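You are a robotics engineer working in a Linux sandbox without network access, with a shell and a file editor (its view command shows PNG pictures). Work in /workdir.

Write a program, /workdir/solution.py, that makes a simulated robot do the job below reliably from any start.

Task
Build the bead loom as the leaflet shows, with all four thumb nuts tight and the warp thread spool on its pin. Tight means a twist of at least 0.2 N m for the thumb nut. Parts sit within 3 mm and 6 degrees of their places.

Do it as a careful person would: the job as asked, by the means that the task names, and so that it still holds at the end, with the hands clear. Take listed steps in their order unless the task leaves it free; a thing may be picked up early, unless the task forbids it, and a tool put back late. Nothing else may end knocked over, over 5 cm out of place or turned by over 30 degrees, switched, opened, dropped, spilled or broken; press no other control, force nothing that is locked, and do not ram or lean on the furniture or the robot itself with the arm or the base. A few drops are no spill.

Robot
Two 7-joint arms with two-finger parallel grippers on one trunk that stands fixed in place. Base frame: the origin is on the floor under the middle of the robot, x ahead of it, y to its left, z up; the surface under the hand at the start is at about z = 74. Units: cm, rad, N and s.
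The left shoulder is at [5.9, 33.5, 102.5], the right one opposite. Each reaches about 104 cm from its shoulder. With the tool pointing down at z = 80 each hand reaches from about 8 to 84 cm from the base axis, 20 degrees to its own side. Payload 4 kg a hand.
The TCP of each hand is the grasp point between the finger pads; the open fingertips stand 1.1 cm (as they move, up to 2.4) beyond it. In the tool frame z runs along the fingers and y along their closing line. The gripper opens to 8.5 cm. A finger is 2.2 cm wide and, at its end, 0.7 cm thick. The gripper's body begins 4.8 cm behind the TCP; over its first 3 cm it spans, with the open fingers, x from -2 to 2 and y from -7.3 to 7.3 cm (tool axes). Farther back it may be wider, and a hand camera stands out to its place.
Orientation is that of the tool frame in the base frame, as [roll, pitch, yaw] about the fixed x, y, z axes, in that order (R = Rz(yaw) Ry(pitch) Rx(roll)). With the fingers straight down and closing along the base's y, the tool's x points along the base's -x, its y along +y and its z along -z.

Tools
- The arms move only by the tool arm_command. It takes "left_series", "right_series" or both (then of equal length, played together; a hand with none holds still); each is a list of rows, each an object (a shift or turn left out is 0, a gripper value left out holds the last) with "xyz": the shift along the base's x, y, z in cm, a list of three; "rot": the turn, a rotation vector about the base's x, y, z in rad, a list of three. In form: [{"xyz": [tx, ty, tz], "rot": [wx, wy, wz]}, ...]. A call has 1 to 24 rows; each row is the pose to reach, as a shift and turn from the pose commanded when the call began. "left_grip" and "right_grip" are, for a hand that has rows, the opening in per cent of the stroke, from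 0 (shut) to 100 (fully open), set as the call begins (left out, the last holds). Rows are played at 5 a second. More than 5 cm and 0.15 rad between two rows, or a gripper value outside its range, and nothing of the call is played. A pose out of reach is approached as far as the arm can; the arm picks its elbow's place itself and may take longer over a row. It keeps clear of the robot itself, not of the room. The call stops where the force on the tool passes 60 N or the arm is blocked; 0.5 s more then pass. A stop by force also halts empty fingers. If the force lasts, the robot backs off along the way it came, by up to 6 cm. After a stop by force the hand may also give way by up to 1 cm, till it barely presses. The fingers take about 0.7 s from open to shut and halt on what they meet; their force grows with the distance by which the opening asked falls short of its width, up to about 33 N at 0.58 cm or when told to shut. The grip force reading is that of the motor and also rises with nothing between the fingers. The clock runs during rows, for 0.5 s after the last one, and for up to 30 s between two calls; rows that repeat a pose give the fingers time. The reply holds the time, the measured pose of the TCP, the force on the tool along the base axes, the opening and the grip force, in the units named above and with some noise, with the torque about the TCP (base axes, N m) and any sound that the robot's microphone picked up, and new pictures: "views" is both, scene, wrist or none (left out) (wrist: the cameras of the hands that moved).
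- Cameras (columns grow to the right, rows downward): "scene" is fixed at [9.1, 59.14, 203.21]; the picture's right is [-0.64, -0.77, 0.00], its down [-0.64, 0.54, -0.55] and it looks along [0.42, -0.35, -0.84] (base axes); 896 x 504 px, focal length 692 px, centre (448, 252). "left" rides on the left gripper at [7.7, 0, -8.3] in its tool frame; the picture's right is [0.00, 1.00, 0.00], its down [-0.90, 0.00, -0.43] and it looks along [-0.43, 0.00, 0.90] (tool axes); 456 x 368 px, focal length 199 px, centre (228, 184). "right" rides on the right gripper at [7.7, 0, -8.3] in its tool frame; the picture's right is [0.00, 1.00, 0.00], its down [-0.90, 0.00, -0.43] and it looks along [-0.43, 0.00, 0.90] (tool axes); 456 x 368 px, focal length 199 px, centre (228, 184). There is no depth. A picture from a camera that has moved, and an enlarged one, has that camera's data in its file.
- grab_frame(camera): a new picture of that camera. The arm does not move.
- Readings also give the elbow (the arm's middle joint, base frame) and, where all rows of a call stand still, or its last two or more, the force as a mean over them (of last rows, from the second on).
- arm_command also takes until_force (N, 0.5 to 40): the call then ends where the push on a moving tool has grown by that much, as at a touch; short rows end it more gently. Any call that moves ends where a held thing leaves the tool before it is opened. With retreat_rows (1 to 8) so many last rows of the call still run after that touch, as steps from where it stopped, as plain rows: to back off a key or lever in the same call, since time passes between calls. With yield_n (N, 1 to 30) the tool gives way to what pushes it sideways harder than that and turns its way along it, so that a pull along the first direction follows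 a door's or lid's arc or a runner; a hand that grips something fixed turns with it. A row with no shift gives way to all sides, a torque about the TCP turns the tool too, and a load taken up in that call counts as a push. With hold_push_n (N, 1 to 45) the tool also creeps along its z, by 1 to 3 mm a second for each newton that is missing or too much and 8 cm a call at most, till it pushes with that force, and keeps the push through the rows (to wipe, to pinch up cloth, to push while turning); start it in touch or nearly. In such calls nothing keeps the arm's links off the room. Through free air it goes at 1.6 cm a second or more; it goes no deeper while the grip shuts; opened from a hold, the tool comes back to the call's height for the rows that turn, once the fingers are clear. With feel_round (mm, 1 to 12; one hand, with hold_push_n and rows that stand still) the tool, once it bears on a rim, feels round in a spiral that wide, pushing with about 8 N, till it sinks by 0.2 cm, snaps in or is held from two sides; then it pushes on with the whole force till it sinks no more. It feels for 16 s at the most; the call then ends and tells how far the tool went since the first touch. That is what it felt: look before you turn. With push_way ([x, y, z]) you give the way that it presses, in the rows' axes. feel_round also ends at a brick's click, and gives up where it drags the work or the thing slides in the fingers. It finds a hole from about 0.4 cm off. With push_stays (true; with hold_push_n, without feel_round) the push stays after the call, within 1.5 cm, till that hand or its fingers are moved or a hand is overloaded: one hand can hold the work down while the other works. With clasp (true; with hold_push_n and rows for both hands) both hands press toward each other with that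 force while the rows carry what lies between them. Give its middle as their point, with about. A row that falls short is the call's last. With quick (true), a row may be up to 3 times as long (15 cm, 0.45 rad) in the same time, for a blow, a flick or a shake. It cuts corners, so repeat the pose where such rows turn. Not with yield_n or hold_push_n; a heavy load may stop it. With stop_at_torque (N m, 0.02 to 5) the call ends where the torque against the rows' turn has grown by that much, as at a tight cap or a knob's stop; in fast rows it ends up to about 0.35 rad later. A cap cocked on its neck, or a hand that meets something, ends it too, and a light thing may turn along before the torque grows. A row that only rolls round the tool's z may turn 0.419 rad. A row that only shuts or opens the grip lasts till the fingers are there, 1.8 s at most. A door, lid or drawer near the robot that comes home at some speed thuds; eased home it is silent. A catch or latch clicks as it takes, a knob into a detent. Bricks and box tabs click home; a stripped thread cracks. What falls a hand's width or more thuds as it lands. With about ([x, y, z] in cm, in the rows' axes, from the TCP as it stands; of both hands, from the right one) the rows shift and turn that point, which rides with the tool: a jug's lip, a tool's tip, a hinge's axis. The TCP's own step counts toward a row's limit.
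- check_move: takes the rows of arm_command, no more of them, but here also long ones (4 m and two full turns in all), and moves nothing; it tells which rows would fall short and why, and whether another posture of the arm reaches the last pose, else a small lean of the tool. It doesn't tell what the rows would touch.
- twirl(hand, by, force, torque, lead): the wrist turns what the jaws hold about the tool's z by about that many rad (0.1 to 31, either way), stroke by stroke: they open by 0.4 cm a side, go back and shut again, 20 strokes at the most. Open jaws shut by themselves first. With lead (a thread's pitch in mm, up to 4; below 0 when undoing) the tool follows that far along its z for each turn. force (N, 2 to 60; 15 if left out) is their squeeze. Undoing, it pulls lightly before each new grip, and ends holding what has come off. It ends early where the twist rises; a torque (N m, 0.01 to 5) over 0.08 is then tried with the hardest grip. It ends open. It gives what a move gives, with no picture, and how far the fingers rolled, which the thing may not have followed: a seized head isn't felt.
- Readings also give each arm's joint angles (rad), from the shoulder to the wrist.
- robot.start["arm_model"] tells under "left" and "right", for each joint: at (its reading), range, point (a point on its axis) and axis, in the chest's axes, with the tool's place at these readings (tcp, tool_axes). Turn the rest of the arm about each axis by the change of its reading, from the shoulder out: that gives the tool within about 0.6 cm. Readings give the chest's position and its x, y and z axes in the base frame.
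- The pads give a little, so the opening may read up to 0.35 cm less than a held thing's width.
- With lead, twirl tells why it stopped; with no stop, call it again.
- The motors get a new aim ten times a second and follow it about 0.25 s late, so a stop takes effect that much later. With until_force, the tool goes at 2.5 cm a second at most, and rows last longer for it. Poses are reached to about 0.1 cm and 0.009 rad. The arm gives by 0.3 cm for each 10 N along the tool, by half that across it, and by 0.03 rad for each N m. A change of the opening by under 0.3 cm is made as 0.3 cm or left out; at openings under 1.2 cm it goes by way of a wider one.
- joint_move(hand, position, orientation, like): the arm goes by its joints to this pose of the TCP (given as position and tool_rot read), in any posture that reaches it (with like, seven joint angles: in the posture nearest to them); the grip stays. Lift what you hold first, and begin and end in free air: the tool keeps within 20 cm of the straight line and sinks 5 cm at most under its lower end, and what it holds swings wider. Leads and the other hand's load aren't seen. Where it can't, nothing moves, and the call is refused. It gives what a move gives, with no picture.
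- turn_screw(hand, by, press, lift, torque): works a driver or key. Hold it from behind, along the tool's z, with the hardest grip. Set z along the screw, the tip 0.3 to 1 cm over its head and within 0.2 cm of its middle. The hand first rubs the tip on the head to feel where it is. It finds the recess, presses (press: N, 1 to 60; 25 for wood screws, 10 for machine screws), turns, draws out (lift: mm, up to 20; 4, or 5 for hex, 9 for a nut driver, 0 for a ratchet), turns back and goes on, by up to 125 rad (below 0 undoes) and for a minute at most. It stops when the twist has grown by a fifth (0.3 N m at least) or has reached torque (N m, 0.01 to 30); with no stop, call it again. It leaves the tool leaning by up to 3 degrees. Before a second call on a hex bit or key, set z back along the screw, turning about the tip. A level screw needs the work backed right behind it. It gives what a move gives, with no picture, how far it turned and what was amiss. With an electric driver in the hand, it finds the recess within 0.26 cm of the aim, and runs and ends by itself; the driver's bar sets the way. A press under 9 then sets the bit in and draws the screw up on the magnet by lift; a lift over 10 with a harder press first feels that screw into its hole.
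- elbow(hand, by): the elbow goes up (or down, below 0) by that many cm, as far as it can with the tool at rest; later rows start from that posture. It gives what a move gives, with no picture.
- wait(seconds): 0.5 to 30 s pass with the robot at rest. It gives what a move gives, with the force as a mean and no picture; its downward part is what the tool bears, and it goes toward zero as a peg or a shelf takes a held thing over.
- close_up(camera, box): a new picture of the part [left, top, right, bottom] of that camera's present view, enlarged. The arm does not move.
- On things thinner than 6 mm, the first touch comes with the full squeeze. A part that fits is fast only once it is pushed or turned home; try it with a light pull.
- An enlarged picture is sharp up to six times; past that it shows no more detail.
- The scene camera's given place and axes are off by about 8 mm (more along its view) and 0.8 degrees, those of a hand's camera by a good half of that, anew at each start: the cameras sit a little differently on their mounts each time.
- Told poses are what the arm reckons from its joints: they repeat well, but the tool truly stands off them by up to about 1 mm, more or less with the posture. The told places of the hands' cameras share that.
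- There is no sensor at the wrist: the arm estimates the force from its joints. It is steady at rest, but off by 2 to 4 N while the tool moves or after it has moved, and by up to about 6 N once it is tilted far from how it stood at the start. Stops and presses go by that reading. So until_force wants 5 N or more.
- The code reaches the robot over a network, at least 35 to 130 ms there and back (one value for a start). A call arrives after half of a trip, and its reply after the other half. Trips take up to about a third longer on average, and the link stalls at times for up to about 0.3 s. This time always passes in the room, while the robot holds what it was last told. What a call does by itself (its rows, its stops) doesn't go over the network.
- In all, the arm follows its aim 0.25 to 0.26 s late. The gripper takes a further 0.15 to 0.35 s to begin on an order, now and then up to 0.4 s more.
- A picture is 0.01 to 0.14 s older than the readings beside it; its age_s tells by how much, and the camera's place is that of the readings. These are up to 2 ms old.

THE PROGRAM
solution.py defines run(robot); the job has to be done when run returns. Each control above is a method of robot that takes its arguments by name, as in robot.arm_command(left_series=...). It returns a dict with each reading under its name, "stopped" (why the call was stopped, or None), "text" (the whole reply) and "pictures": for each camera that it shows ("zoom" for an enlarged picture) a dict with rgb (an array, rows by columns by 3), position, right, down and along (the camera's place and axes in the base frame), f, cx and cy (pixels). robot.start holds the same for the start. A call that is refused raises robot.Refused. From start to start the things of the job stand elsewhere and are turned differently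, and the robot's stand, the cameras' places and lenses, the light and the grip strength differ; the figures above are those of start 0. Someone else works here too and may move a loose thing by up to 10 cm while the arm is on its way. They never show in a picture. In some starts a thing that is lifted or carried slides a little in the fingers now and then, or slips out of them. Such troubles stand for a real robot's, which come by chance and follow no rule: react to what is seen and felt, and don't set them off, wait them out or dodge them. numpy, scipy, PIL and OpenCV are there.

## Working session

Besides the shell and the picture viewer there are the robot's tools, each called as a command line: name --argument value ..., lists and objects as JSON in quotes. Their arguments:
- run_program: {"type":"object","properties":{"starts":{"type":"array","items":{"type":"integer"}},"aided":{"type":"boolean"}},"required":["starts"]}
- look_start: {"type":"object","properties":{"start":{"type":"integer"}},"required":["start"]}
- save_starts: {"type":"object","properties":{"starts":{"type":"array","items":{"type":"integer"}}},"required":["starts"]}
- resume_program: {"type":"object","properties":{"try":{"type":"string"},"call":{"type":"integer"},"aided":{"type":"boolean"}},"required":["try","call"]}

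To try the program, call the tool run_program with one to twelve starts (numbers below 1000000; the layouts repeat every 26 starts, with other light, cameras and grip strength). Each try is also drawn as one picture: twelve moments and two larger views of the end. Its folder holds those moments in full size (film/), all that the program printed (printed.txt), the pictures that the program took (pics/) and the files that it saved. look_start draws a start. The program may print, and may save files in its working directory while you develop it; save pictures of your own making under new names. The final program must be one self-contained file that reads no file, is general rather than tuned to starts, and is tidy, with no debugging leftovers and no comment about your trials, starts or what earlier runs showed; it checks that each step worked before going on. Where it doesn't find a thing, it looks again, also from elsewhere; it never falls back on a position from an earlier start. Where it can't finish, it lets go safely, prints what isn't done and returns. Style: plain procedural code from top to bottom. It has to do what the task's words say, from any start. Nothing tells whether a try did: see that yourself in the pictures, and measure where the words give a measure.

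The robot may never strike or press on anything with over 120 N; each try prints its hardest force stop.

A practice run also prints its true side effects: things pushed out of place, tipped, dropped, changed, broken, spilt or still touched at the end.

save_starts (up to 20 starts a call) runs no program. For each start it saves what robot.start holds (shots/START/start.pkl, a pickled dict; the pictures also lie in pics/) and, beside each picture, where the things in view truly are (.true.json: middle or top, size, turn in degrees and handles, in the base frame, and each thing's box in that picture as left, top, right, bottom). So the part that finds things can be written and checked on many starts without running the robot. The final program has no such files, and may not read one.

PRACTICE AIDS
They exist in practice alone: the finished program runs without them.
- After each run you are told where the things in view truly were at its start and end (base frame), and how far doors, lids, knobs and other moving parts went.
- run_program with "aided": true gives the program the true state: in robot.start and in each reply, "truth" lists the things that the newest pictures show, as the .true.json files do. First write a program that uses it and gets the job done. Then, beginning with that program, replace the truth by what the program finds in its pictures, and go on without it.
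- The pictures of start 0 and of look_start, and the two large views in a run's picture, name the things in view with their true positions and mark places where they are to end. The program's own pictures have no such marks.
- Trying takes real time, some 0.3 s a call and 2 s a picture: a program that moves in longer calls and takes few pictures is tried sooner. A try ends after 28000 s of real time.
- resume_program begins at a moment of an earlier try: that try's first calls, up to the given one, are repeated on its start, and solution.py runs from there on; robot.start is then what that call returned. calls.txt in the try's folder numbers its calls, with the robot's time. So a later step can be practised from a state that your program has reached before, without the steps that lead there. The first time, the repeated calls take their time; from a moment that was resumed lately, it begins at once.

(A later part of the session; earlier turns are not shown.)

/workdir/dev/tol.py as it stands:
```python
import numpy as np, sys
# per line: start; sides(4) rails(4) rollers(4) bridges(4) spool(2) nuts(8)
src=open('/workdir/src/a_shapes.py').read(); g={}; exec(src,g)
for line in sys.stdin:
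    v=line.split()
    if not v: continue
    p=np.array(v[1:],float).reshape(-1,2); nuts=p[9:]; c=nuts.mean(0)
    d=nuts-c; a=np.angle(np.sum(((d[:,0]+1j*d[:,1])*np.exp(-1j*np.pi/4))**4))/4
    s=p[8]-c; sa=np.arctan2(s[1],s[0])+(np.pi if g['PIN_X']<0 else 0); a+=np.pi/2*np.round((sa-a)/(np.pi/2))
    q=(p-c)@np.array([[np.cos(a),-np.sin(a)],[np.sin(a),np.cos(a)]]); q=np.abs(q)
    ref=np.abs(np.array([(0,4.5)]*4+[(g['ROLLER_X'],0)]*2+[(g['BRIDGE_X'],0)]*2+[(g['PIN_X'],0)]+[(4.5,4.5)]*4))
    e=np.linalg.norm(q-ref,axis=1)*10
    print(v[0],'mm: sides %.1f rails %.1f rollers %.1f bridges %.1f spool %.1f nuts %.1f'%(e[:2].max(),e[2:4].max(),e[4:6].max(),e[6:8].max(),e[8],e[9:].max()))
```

View /workdir/endviews/e2026.png

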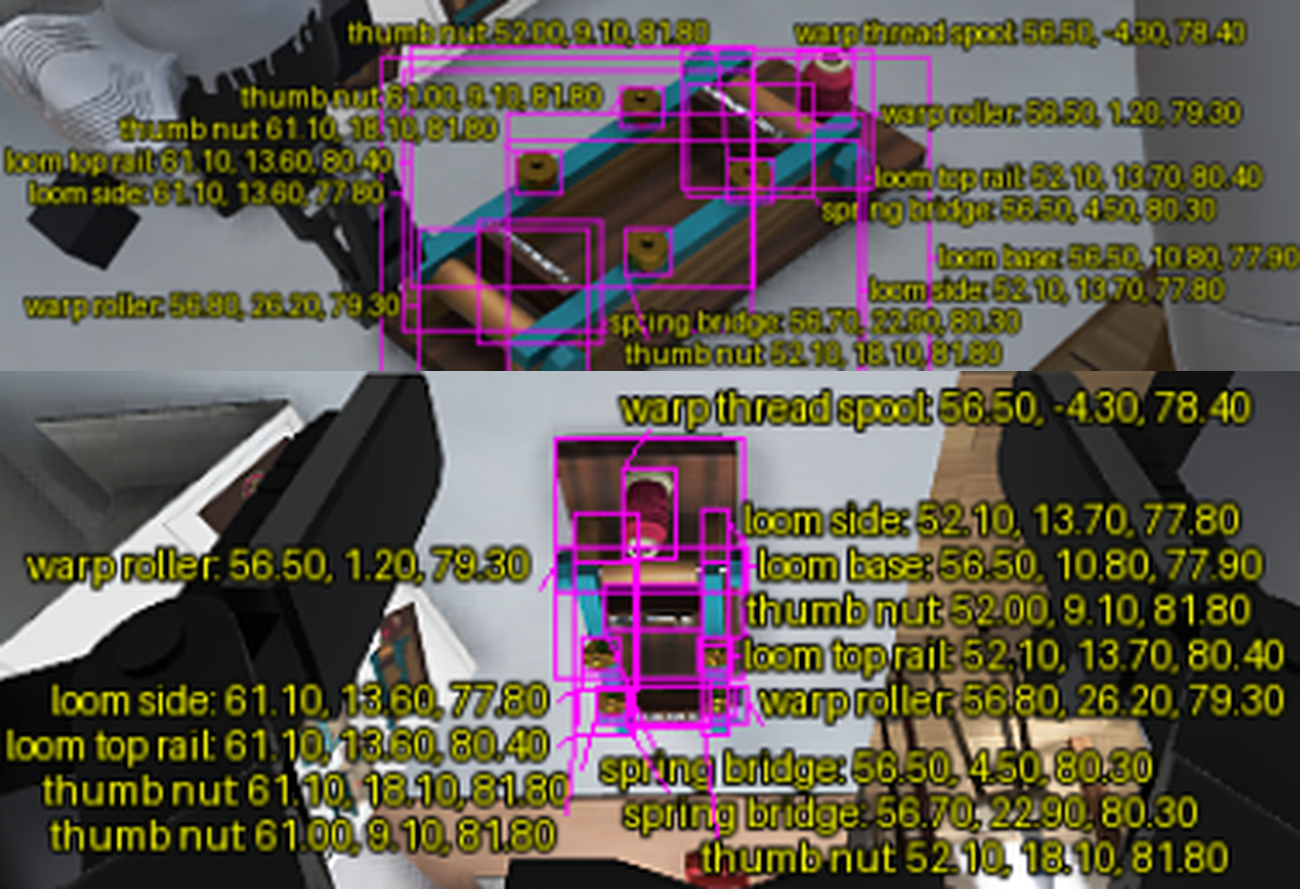

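View /workdir/endviews/e2027.png

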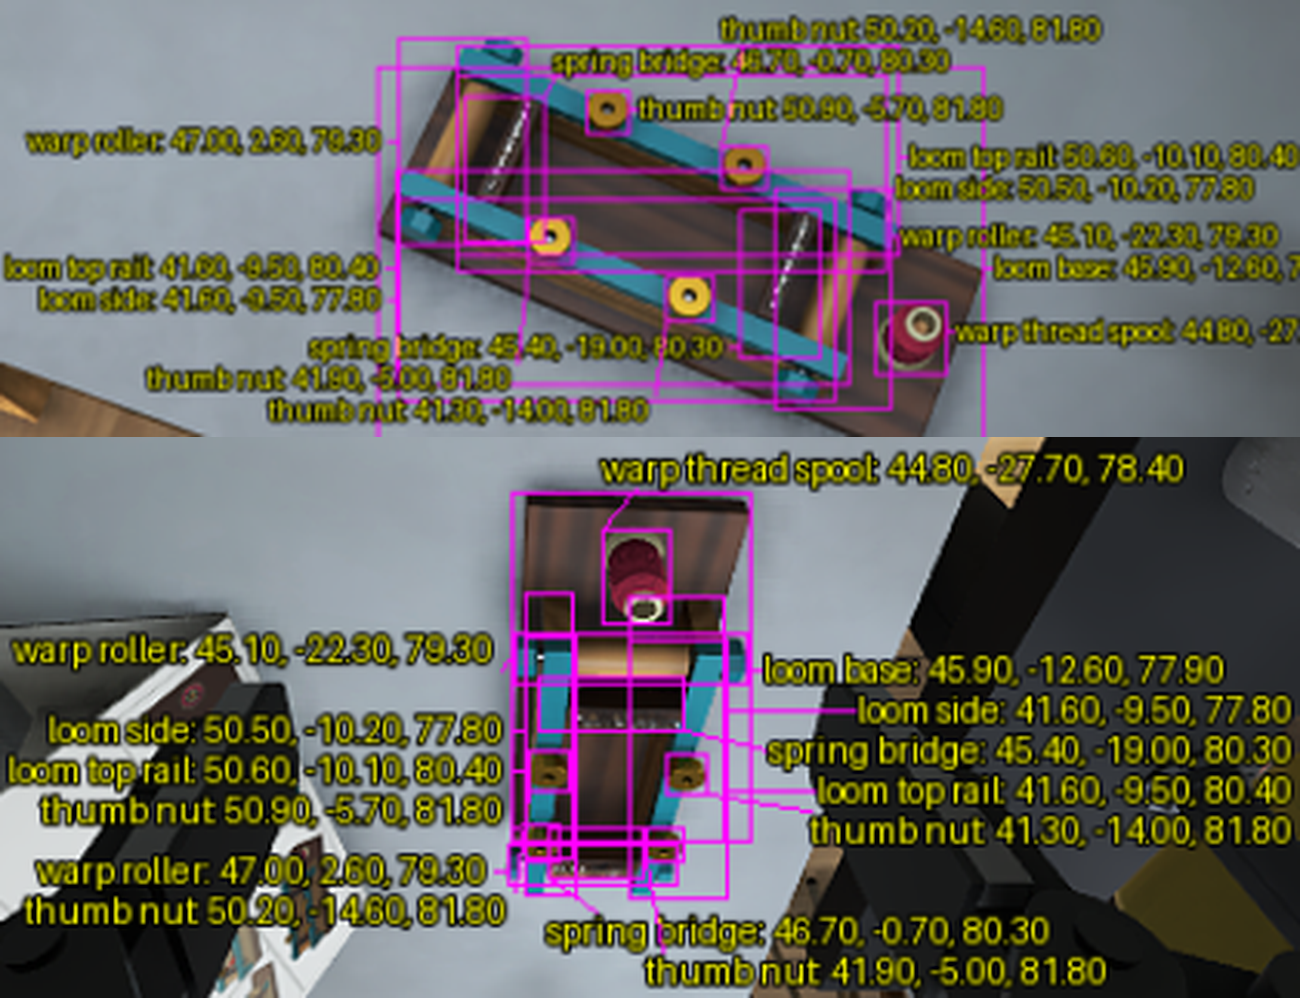

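View /workdir/endviews/e2028.png

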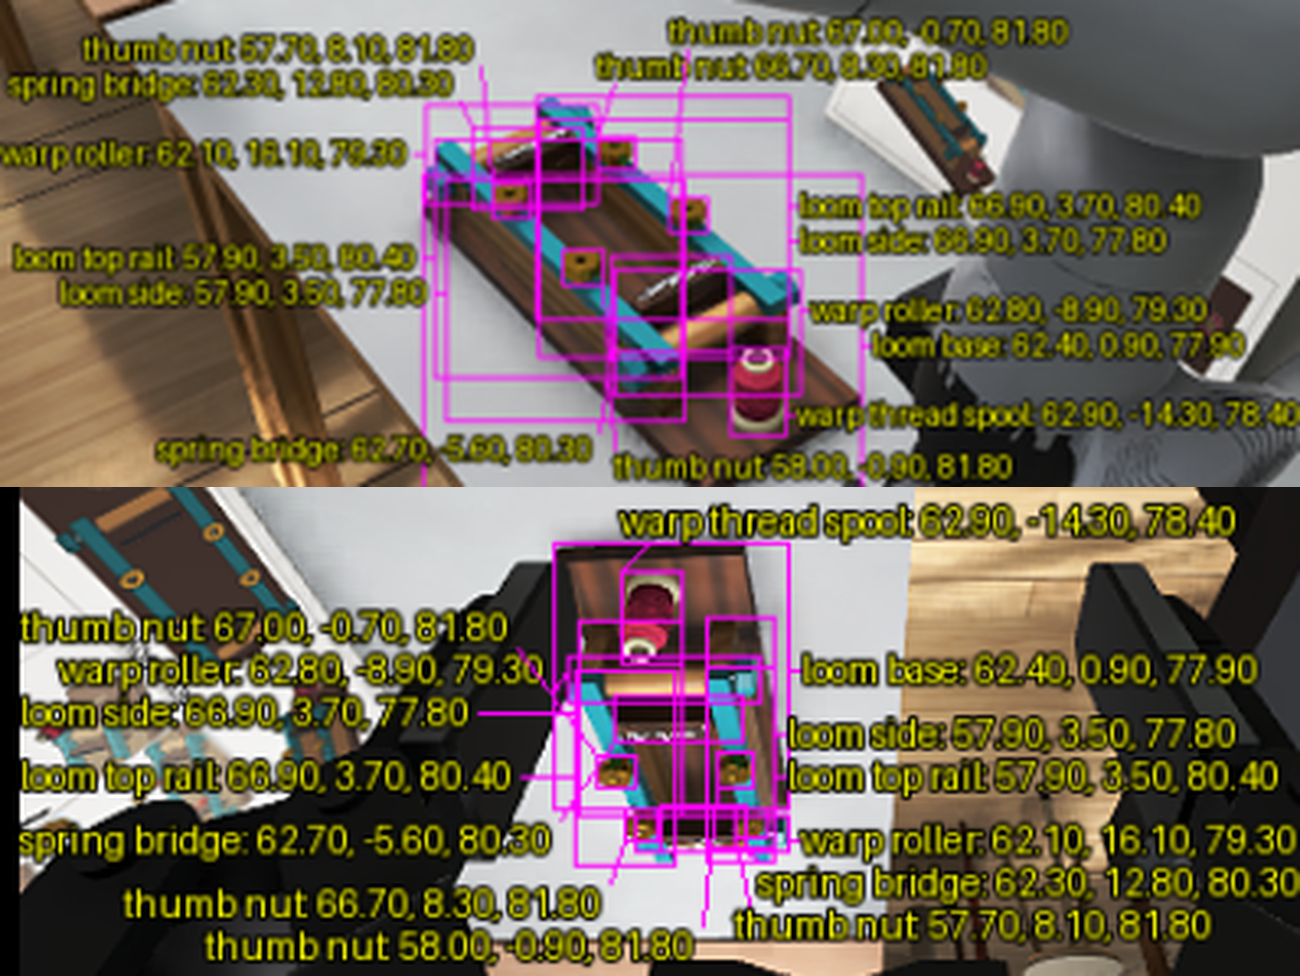

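View /workdir/endviews/e2029.png

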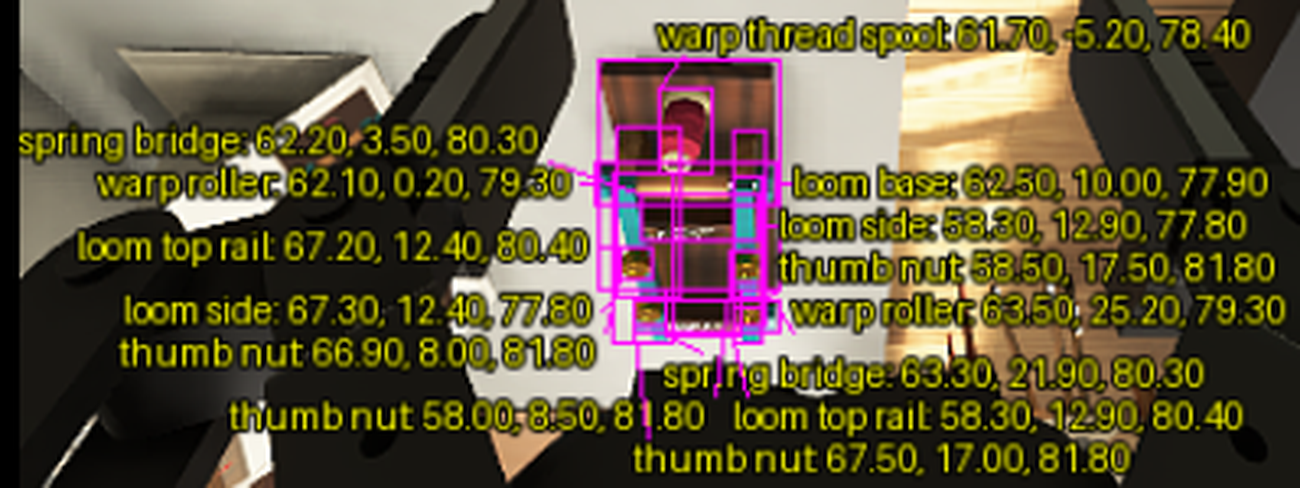

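View /workdir/endviews/e2030.png

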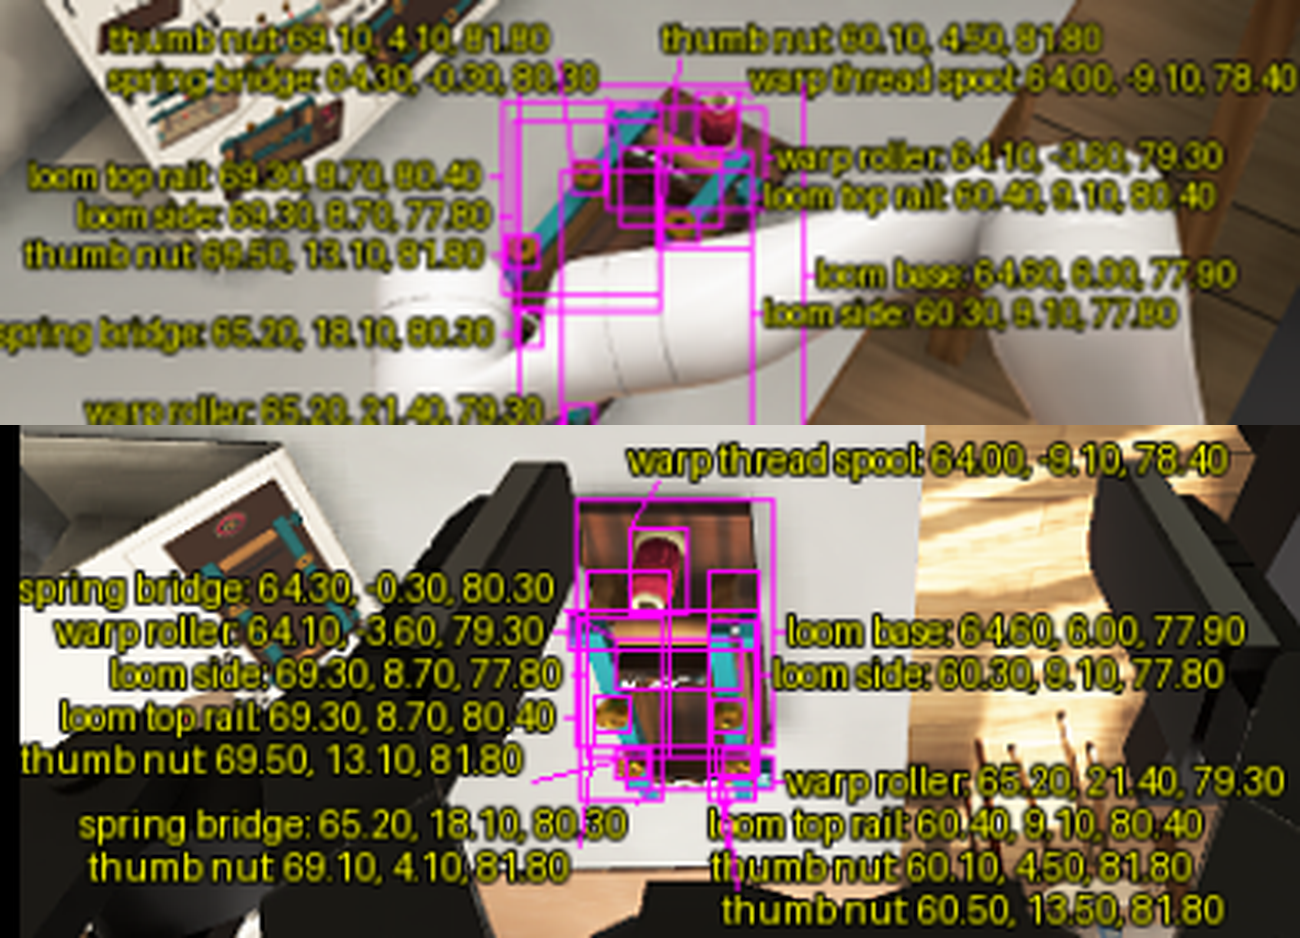

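View /workdir/endviews/e2031.png

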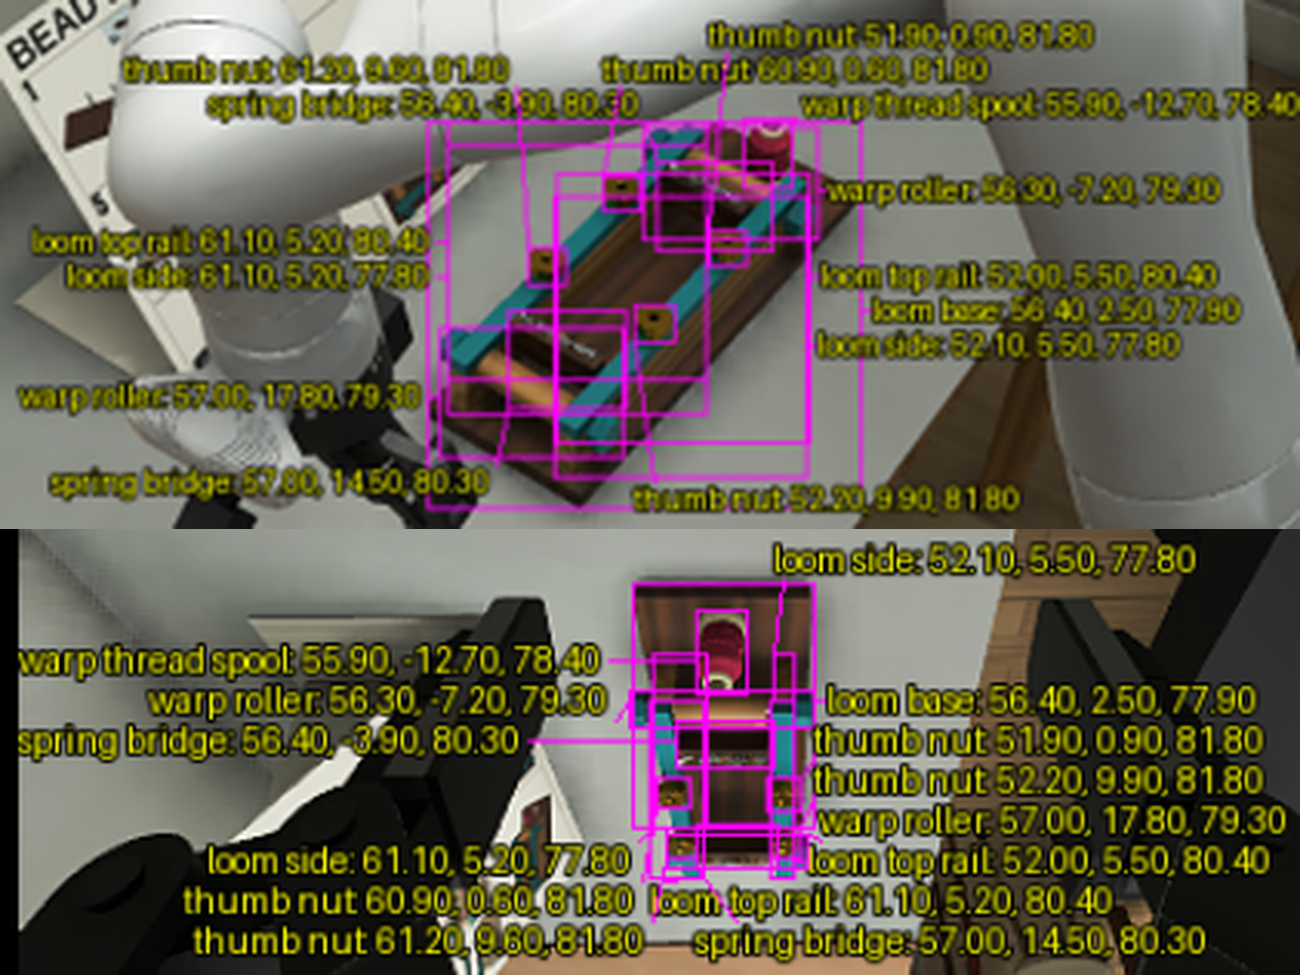

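View /workdir/endviews/e2032.png

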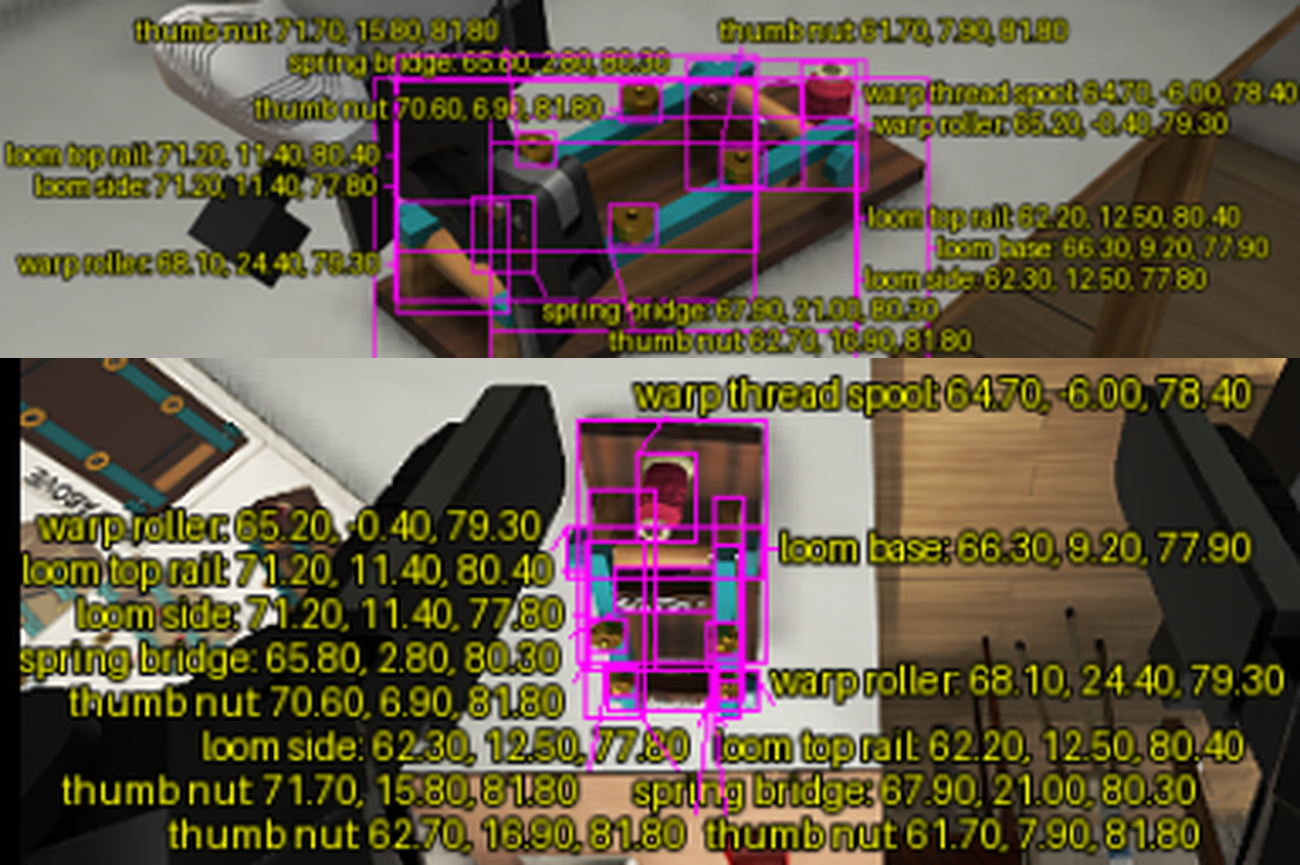

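View /workdir/endviews/e2033.png

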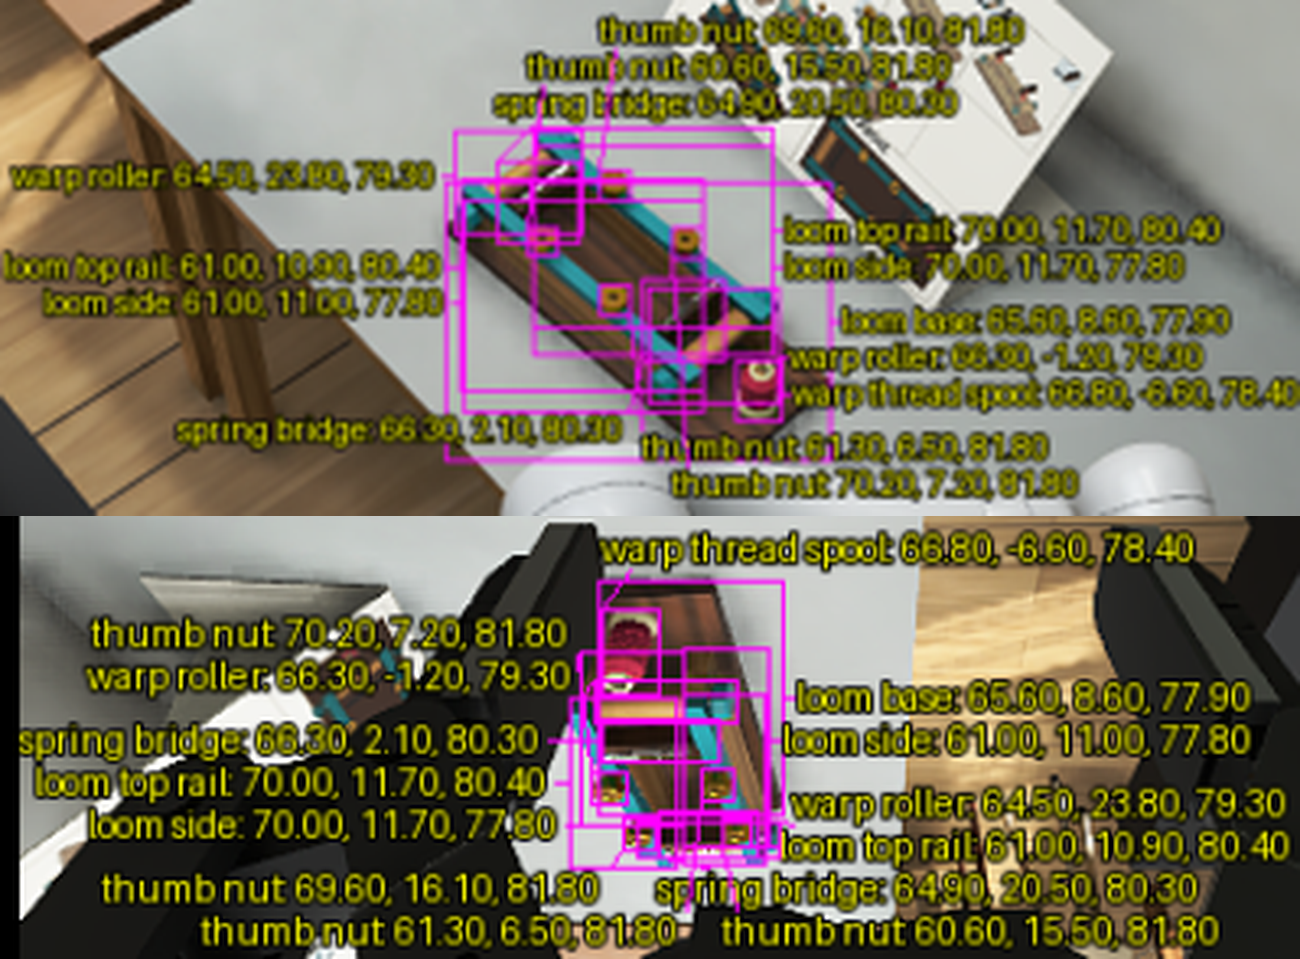

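View /workdir/endviews/e2034.png

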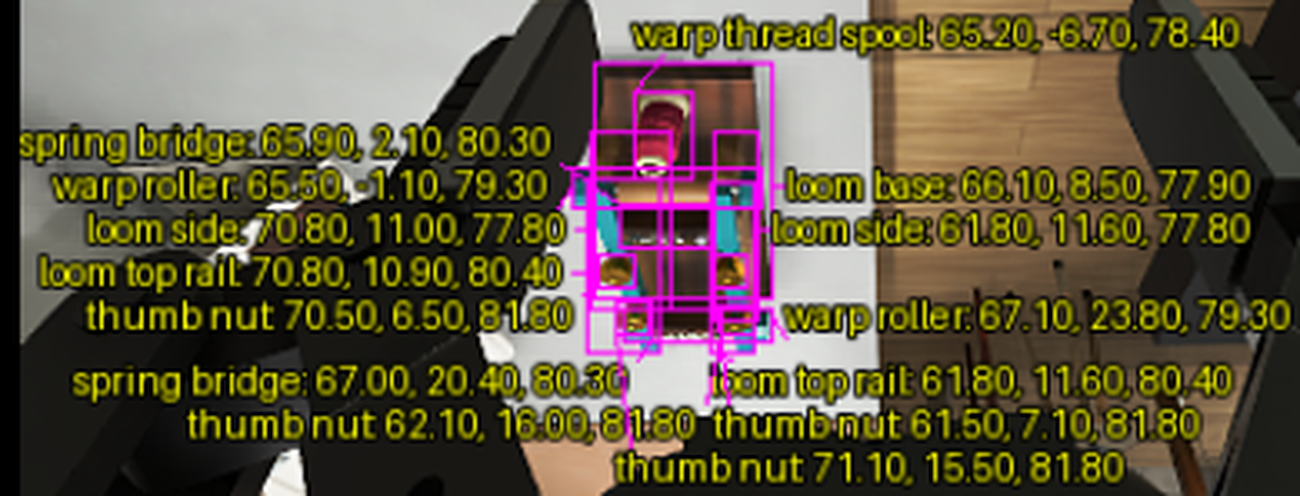

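View /workdir/endviews/e2035.png

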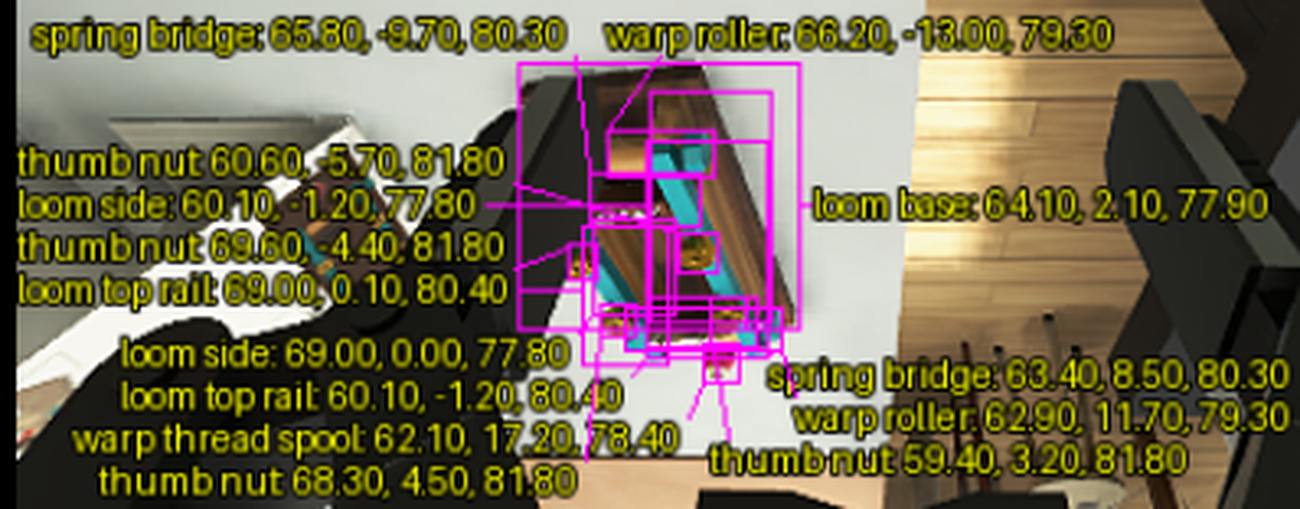

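View /workdir/endviews/e2036.png

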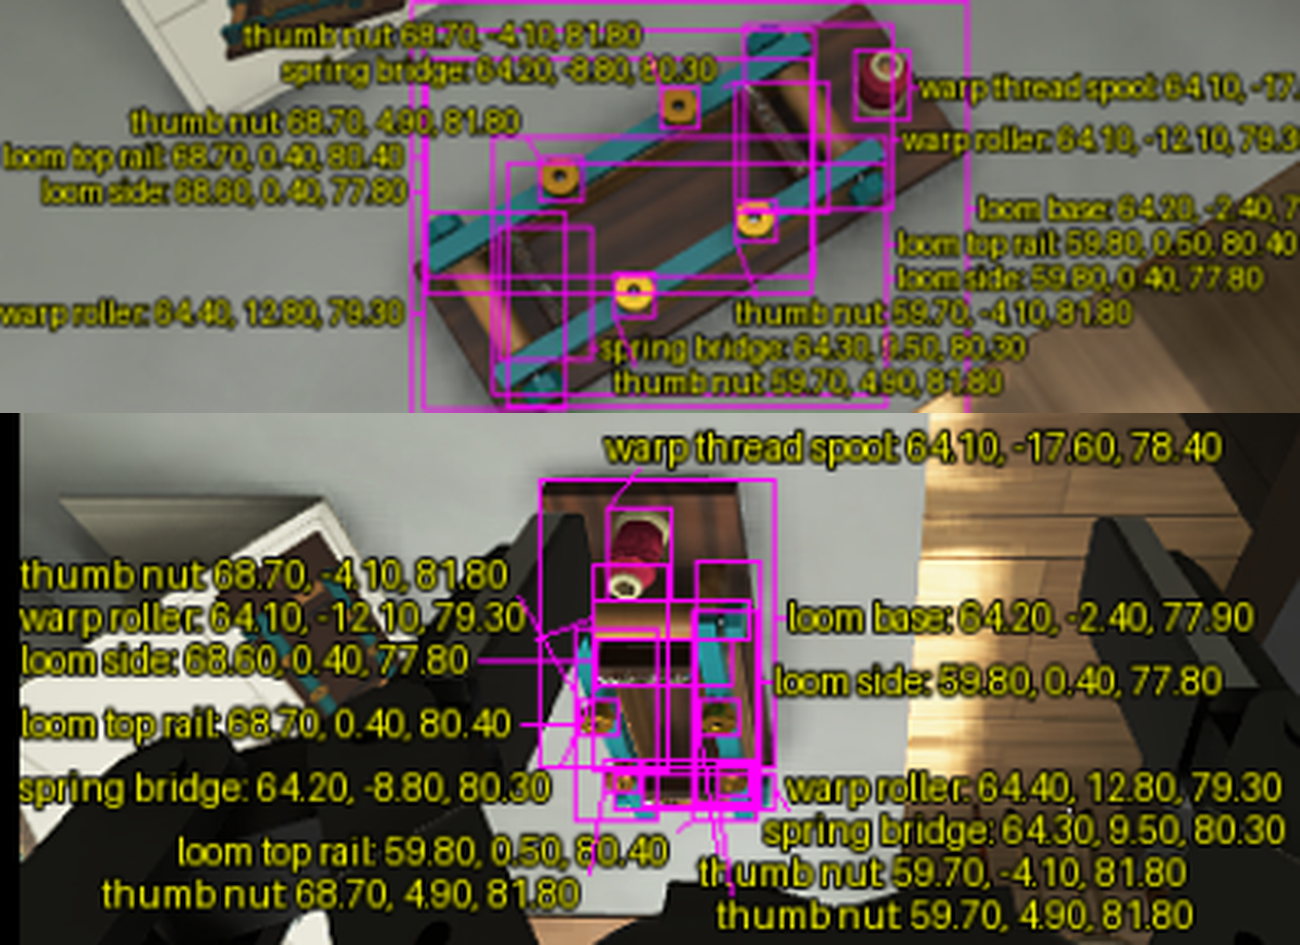

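View /workdir/endviews/e2037.png

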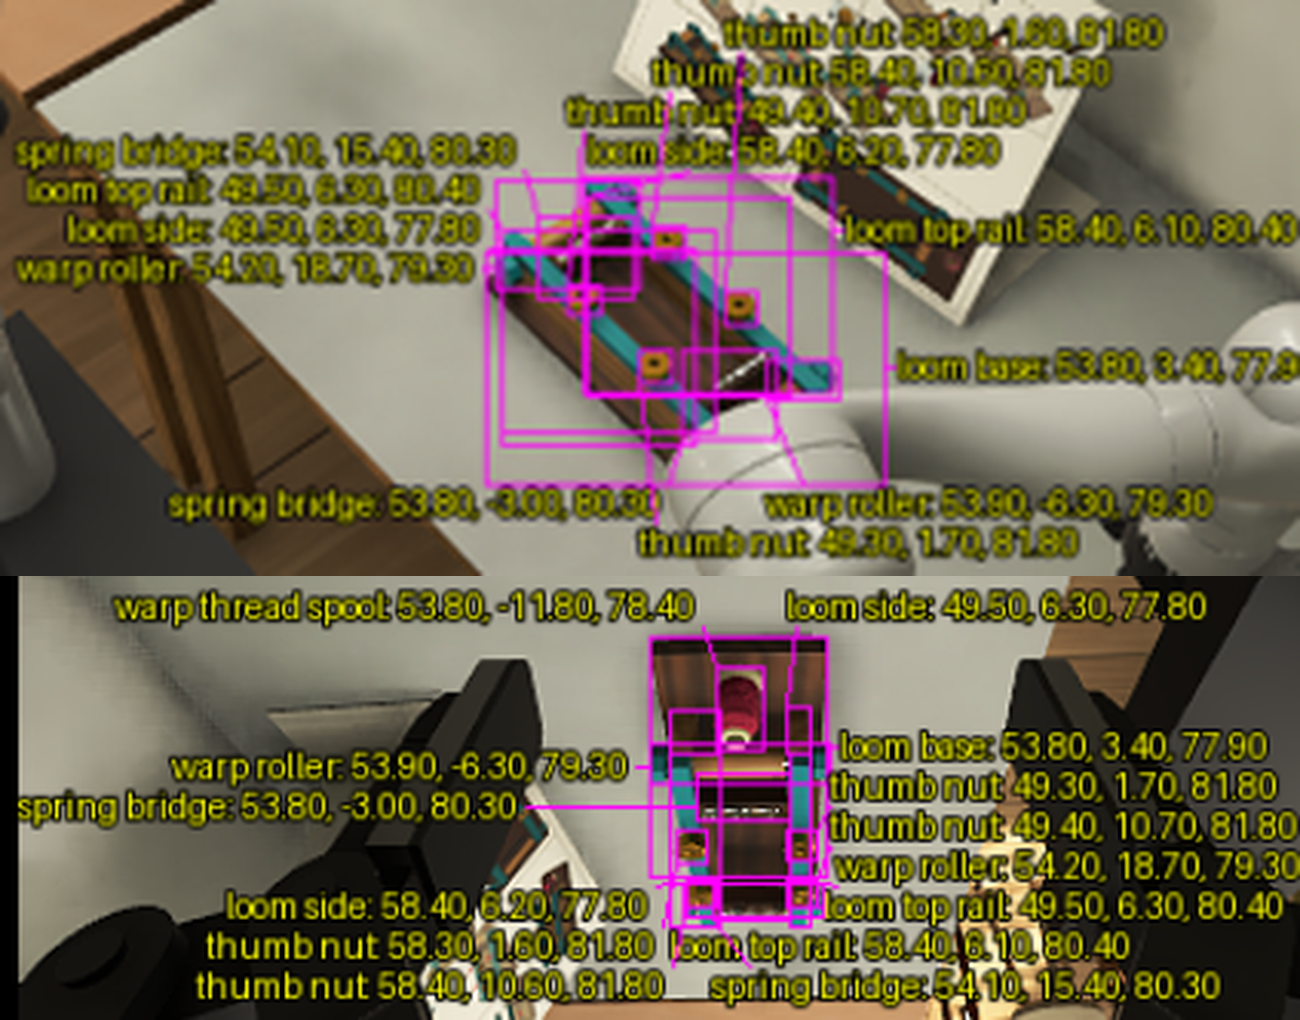

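```bash
cd /workdir && python3 dev/tol.py <<'E'
2026 61.1 13.6 52.1 13.7 61.1 13.6 52.1 13.7 56.5 1.2 56.8 26.2 56.5 4.5 56.7 22.9 56.5 -4.3 52.0 9.1 61.0 9.1 61.1 18.1 52.1 18.1
2027 50.5 -10.2 41.6 -9.5 50.6 -10.1 41.6 -9.5 45.1 -22.3 47.0 2.6 45.4 -19.0 46.7 -0.7 44.8 -27.7 50.9 -5.7 50.2 -14.6 41.3 -14.0 41.9 -5.0
2028 66.9 3.7 57.9 3.5 66.9 3.7 57.9 3.5 62.8 -8.9 62.1 16.1 62.7 -5.6 62.3 12.8 62.9 -14.3 67.0 -0.7 66.7 8.3 58.0 -0.9 57.7 8.1
2029 67.3 12.4 58.3 12.9 67.2 12.4 58.3 12.9 62.1 0.2 63.5 25.2 62.2 3.5 63.3 21.9 61.7 -5.2 66.9 8.0 58.0 8.5 58.5 17.5 67.5 17.0
2030 69.3 8.7 60.3 9.1 69.3 8.7 60.4 9.1 64.1 -3.6 65.2 21.4 64.3 -0.3 65.2 18.1 64.0 -9.1 69.5 13.1 69.1 4.1 60.1 4.5 60.5 13.5
2031 61.1 5.2 52.1 5.5 61.1 5.2 52.0 5.5 56.3 -7.2 57.0 17.8 56.4 -3.9 57.0 14.5 55.9 -12.7 60.9 0.6 61.2 9.6 51.9 0.9 52.2 9.9
2032 71.2 11.4 62.3 12.5 71.2 11.4 62.2 12.5 65.2 -0.4 68.1 24.4 65.8 2.8 67.9 21.0 64.7 -6.0 70.6 6.9 71.7 15.8 62.7 16.9 61.7 7.9
2033 70.0 11.7 61.0 11.0 70.0 11.7 61.0 10.9 66.3 -1.2 64.5 23.8 66.3 2.1 64.9 20.5 66.8 -6.6 70.2 7.2 69.6 16.1 61.3 6.5 60.6 15.5
2034 70.8 11.0 61.8 11.6 70.8 10.9 61.8 11.6 65.5 -1.1 67.1 23.8 65.9 2.1 67.0 20.4 65.2 -6.7 70.5 6.5 62.1 16.0 61.5 7.1 71.1 15.5
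2035 60.1 -1.2 69.0 0.0 69.0 0.1 60.1 -1.2 66.2 -13.0 62.9 11.7 65.8 -9.7 63.4 8.5 62.1 17.2 60.6 -5.7 69.6 -4.4 68.3 4.5 59.4 3.2
2036 68.6 0.4 59.8 0.4 68.7 0.4 59.8 0.5 64.1 -12.1 64.4 12.8 64.2 -8.8 64.3 9.5 64.1 -17.6 68.7 -4.1 68.7 4.9 59.7 -4.1 59.7 4.9
2037 58.4 6.2 49.5 6.3 58.4 6.1 49.5 6.3 53.9 -6.3 54.2 18.7 53.8 -3.0 54.1 15.4 53.8 -11.8 49.3 1.7 49.4 10.7 58.3 1.6 58.4 10.6
E
grep -n -A28 "^def tighten" solution.py | head -80; grep -n -A16 "^def park" solution.py
```

```text
2026 mm: sides 0.9 rails 0.9 rollers 2.1 bridges 1.4 spool 1.1 nuts 0.4
2027 mm: sides 0.8 rails 0.6 rollers 0.7 bridges 0.7 spool 0.8 nuts 0.5
2028 mm: sides 1.4 rails 1.4 rollers 1.5 bridges 2.3 spool 0.5 nuts 0.4
2029 mm: sides 1.3 rails 1.3 rollers 1.3 bridges 0.7 spool 0.3 nuts 0.5
2030 mm: sides 1.0 rails 1.4 rollers 1.9 bridges 1.3 spool 0.8 nuts 0.1
2031 mm: sides 1.1 rails 1.1 rollers 1.7 bridges 1.6 spool 0.6 nuts 0.0
2032 mm: sides 1.4 rails 1.0 rollers 1.4 bridges 2.1 spool 1.2 nuts 0.4
2033 mm: sides 1.0 rails 1.2 rollers 0.7 bridges 2.1 spool 0.8 nuts 0.5
2034 mm: sides 0.4 rails 0.9 rollers 1.0 bridges 1.9 spool 0.5 nuts 0.5
2035 mm: sides 0.9 rails 0.9 rollers 2.1 bridges 2.3 spool 1.7 nuts 0.6
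2036 mm: sides 1.0 rails 1.4 rollers 2.2 bridges 1.4 spool 1.0 nuts 0.0
2037 mm: sides 1.8 rails 1.8 rollers 2.2 bridges 1.6 spool 1.6 nuts 0.0
1848:def tighten(hand, height):
1849-    """Runs the nut down its stud till the twist rises, then turns it on with the hardest grip while the pads slip.
1850-
1851-    height is that of the tool with the nut home. True if the twist was felt both before and after the hard strokes.
1852-    """
1853-    arm, was_home = arms[hand], False
1854-    arm["held"] = None
1855-    for _ in range(8):
1856-        stopped = call("twirl", hand=hand, by=20, lead=1.0, torque=0.13)["stopped"] or ""
1857-        is_home = "rose to the torque" in stopped or "turns too hard" in stopped
1858-        lose_aim(hand)
1859-        start = tool_pose((*arm["tool"][:2, 3], height + 0.15), bearing(hand, arm["tool"]) + 1.5)
1860-        go(hand, start, 1.0)
1861-        if is_home and was_home:
1862-            return True
1863-        twist, was_home = 0, is_home
1864-        while is_home and twist < TIGHT_AIM:
1865-            set_opening(hand, 0)
1866-            twist = max(twist, TWIST_PER_SQUEEZE * arm["squeeze"]) + TWIST_PER_STROKE
1867-            roll(hand, 3, 0.032)
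1868-            set_opening(hand, 3.6)
1869-            go(hand, start)
1870-    return False
1871-
1872-
1873-def measure_seated(hand, kind, seat):
1874-    """The part as it shows in or near its seat, or None; and whether it is within the task's limits."""
1875-    set_opening(hand, STROKE)
1876-    views, part, score = [look(hand)], None, 0
1020:def park(hand):
1021-    if not arms[hand]["parked"]:
1022-        travel(hand, tilted((50, 44 * SIGN[hand], world["table"] + 28), 1.6 * SIGN[hand], -0.2))
1023-        arms[hand]["parked"] = True
1024-
1025-
1026-def take_turn(hand):
1027-    """Gets the other hand out of this one's way."""
1028-    park("left" if hand == "right" else "right")
1029-    arms[hand]["parked"] = False
1030-
1031-
1032-# ---------------------------------------------------------------- choosing grasps
1033-
1034-# For each part: its width in the jaws, and how high in its own frame the fingertips may end.
1035-GRIPS = {"side": (1.6, (1.6, 2.5)), "rail": (1.6, (0.2,)), "roller": (2.4, (-0.95,)), "bridge": (1.4, (1.4,)),
1036-         "nut": (2.55, (0.45,)), "spool": (3.15, (1.8,)), "stud": (0.6, (3.0,))}
```

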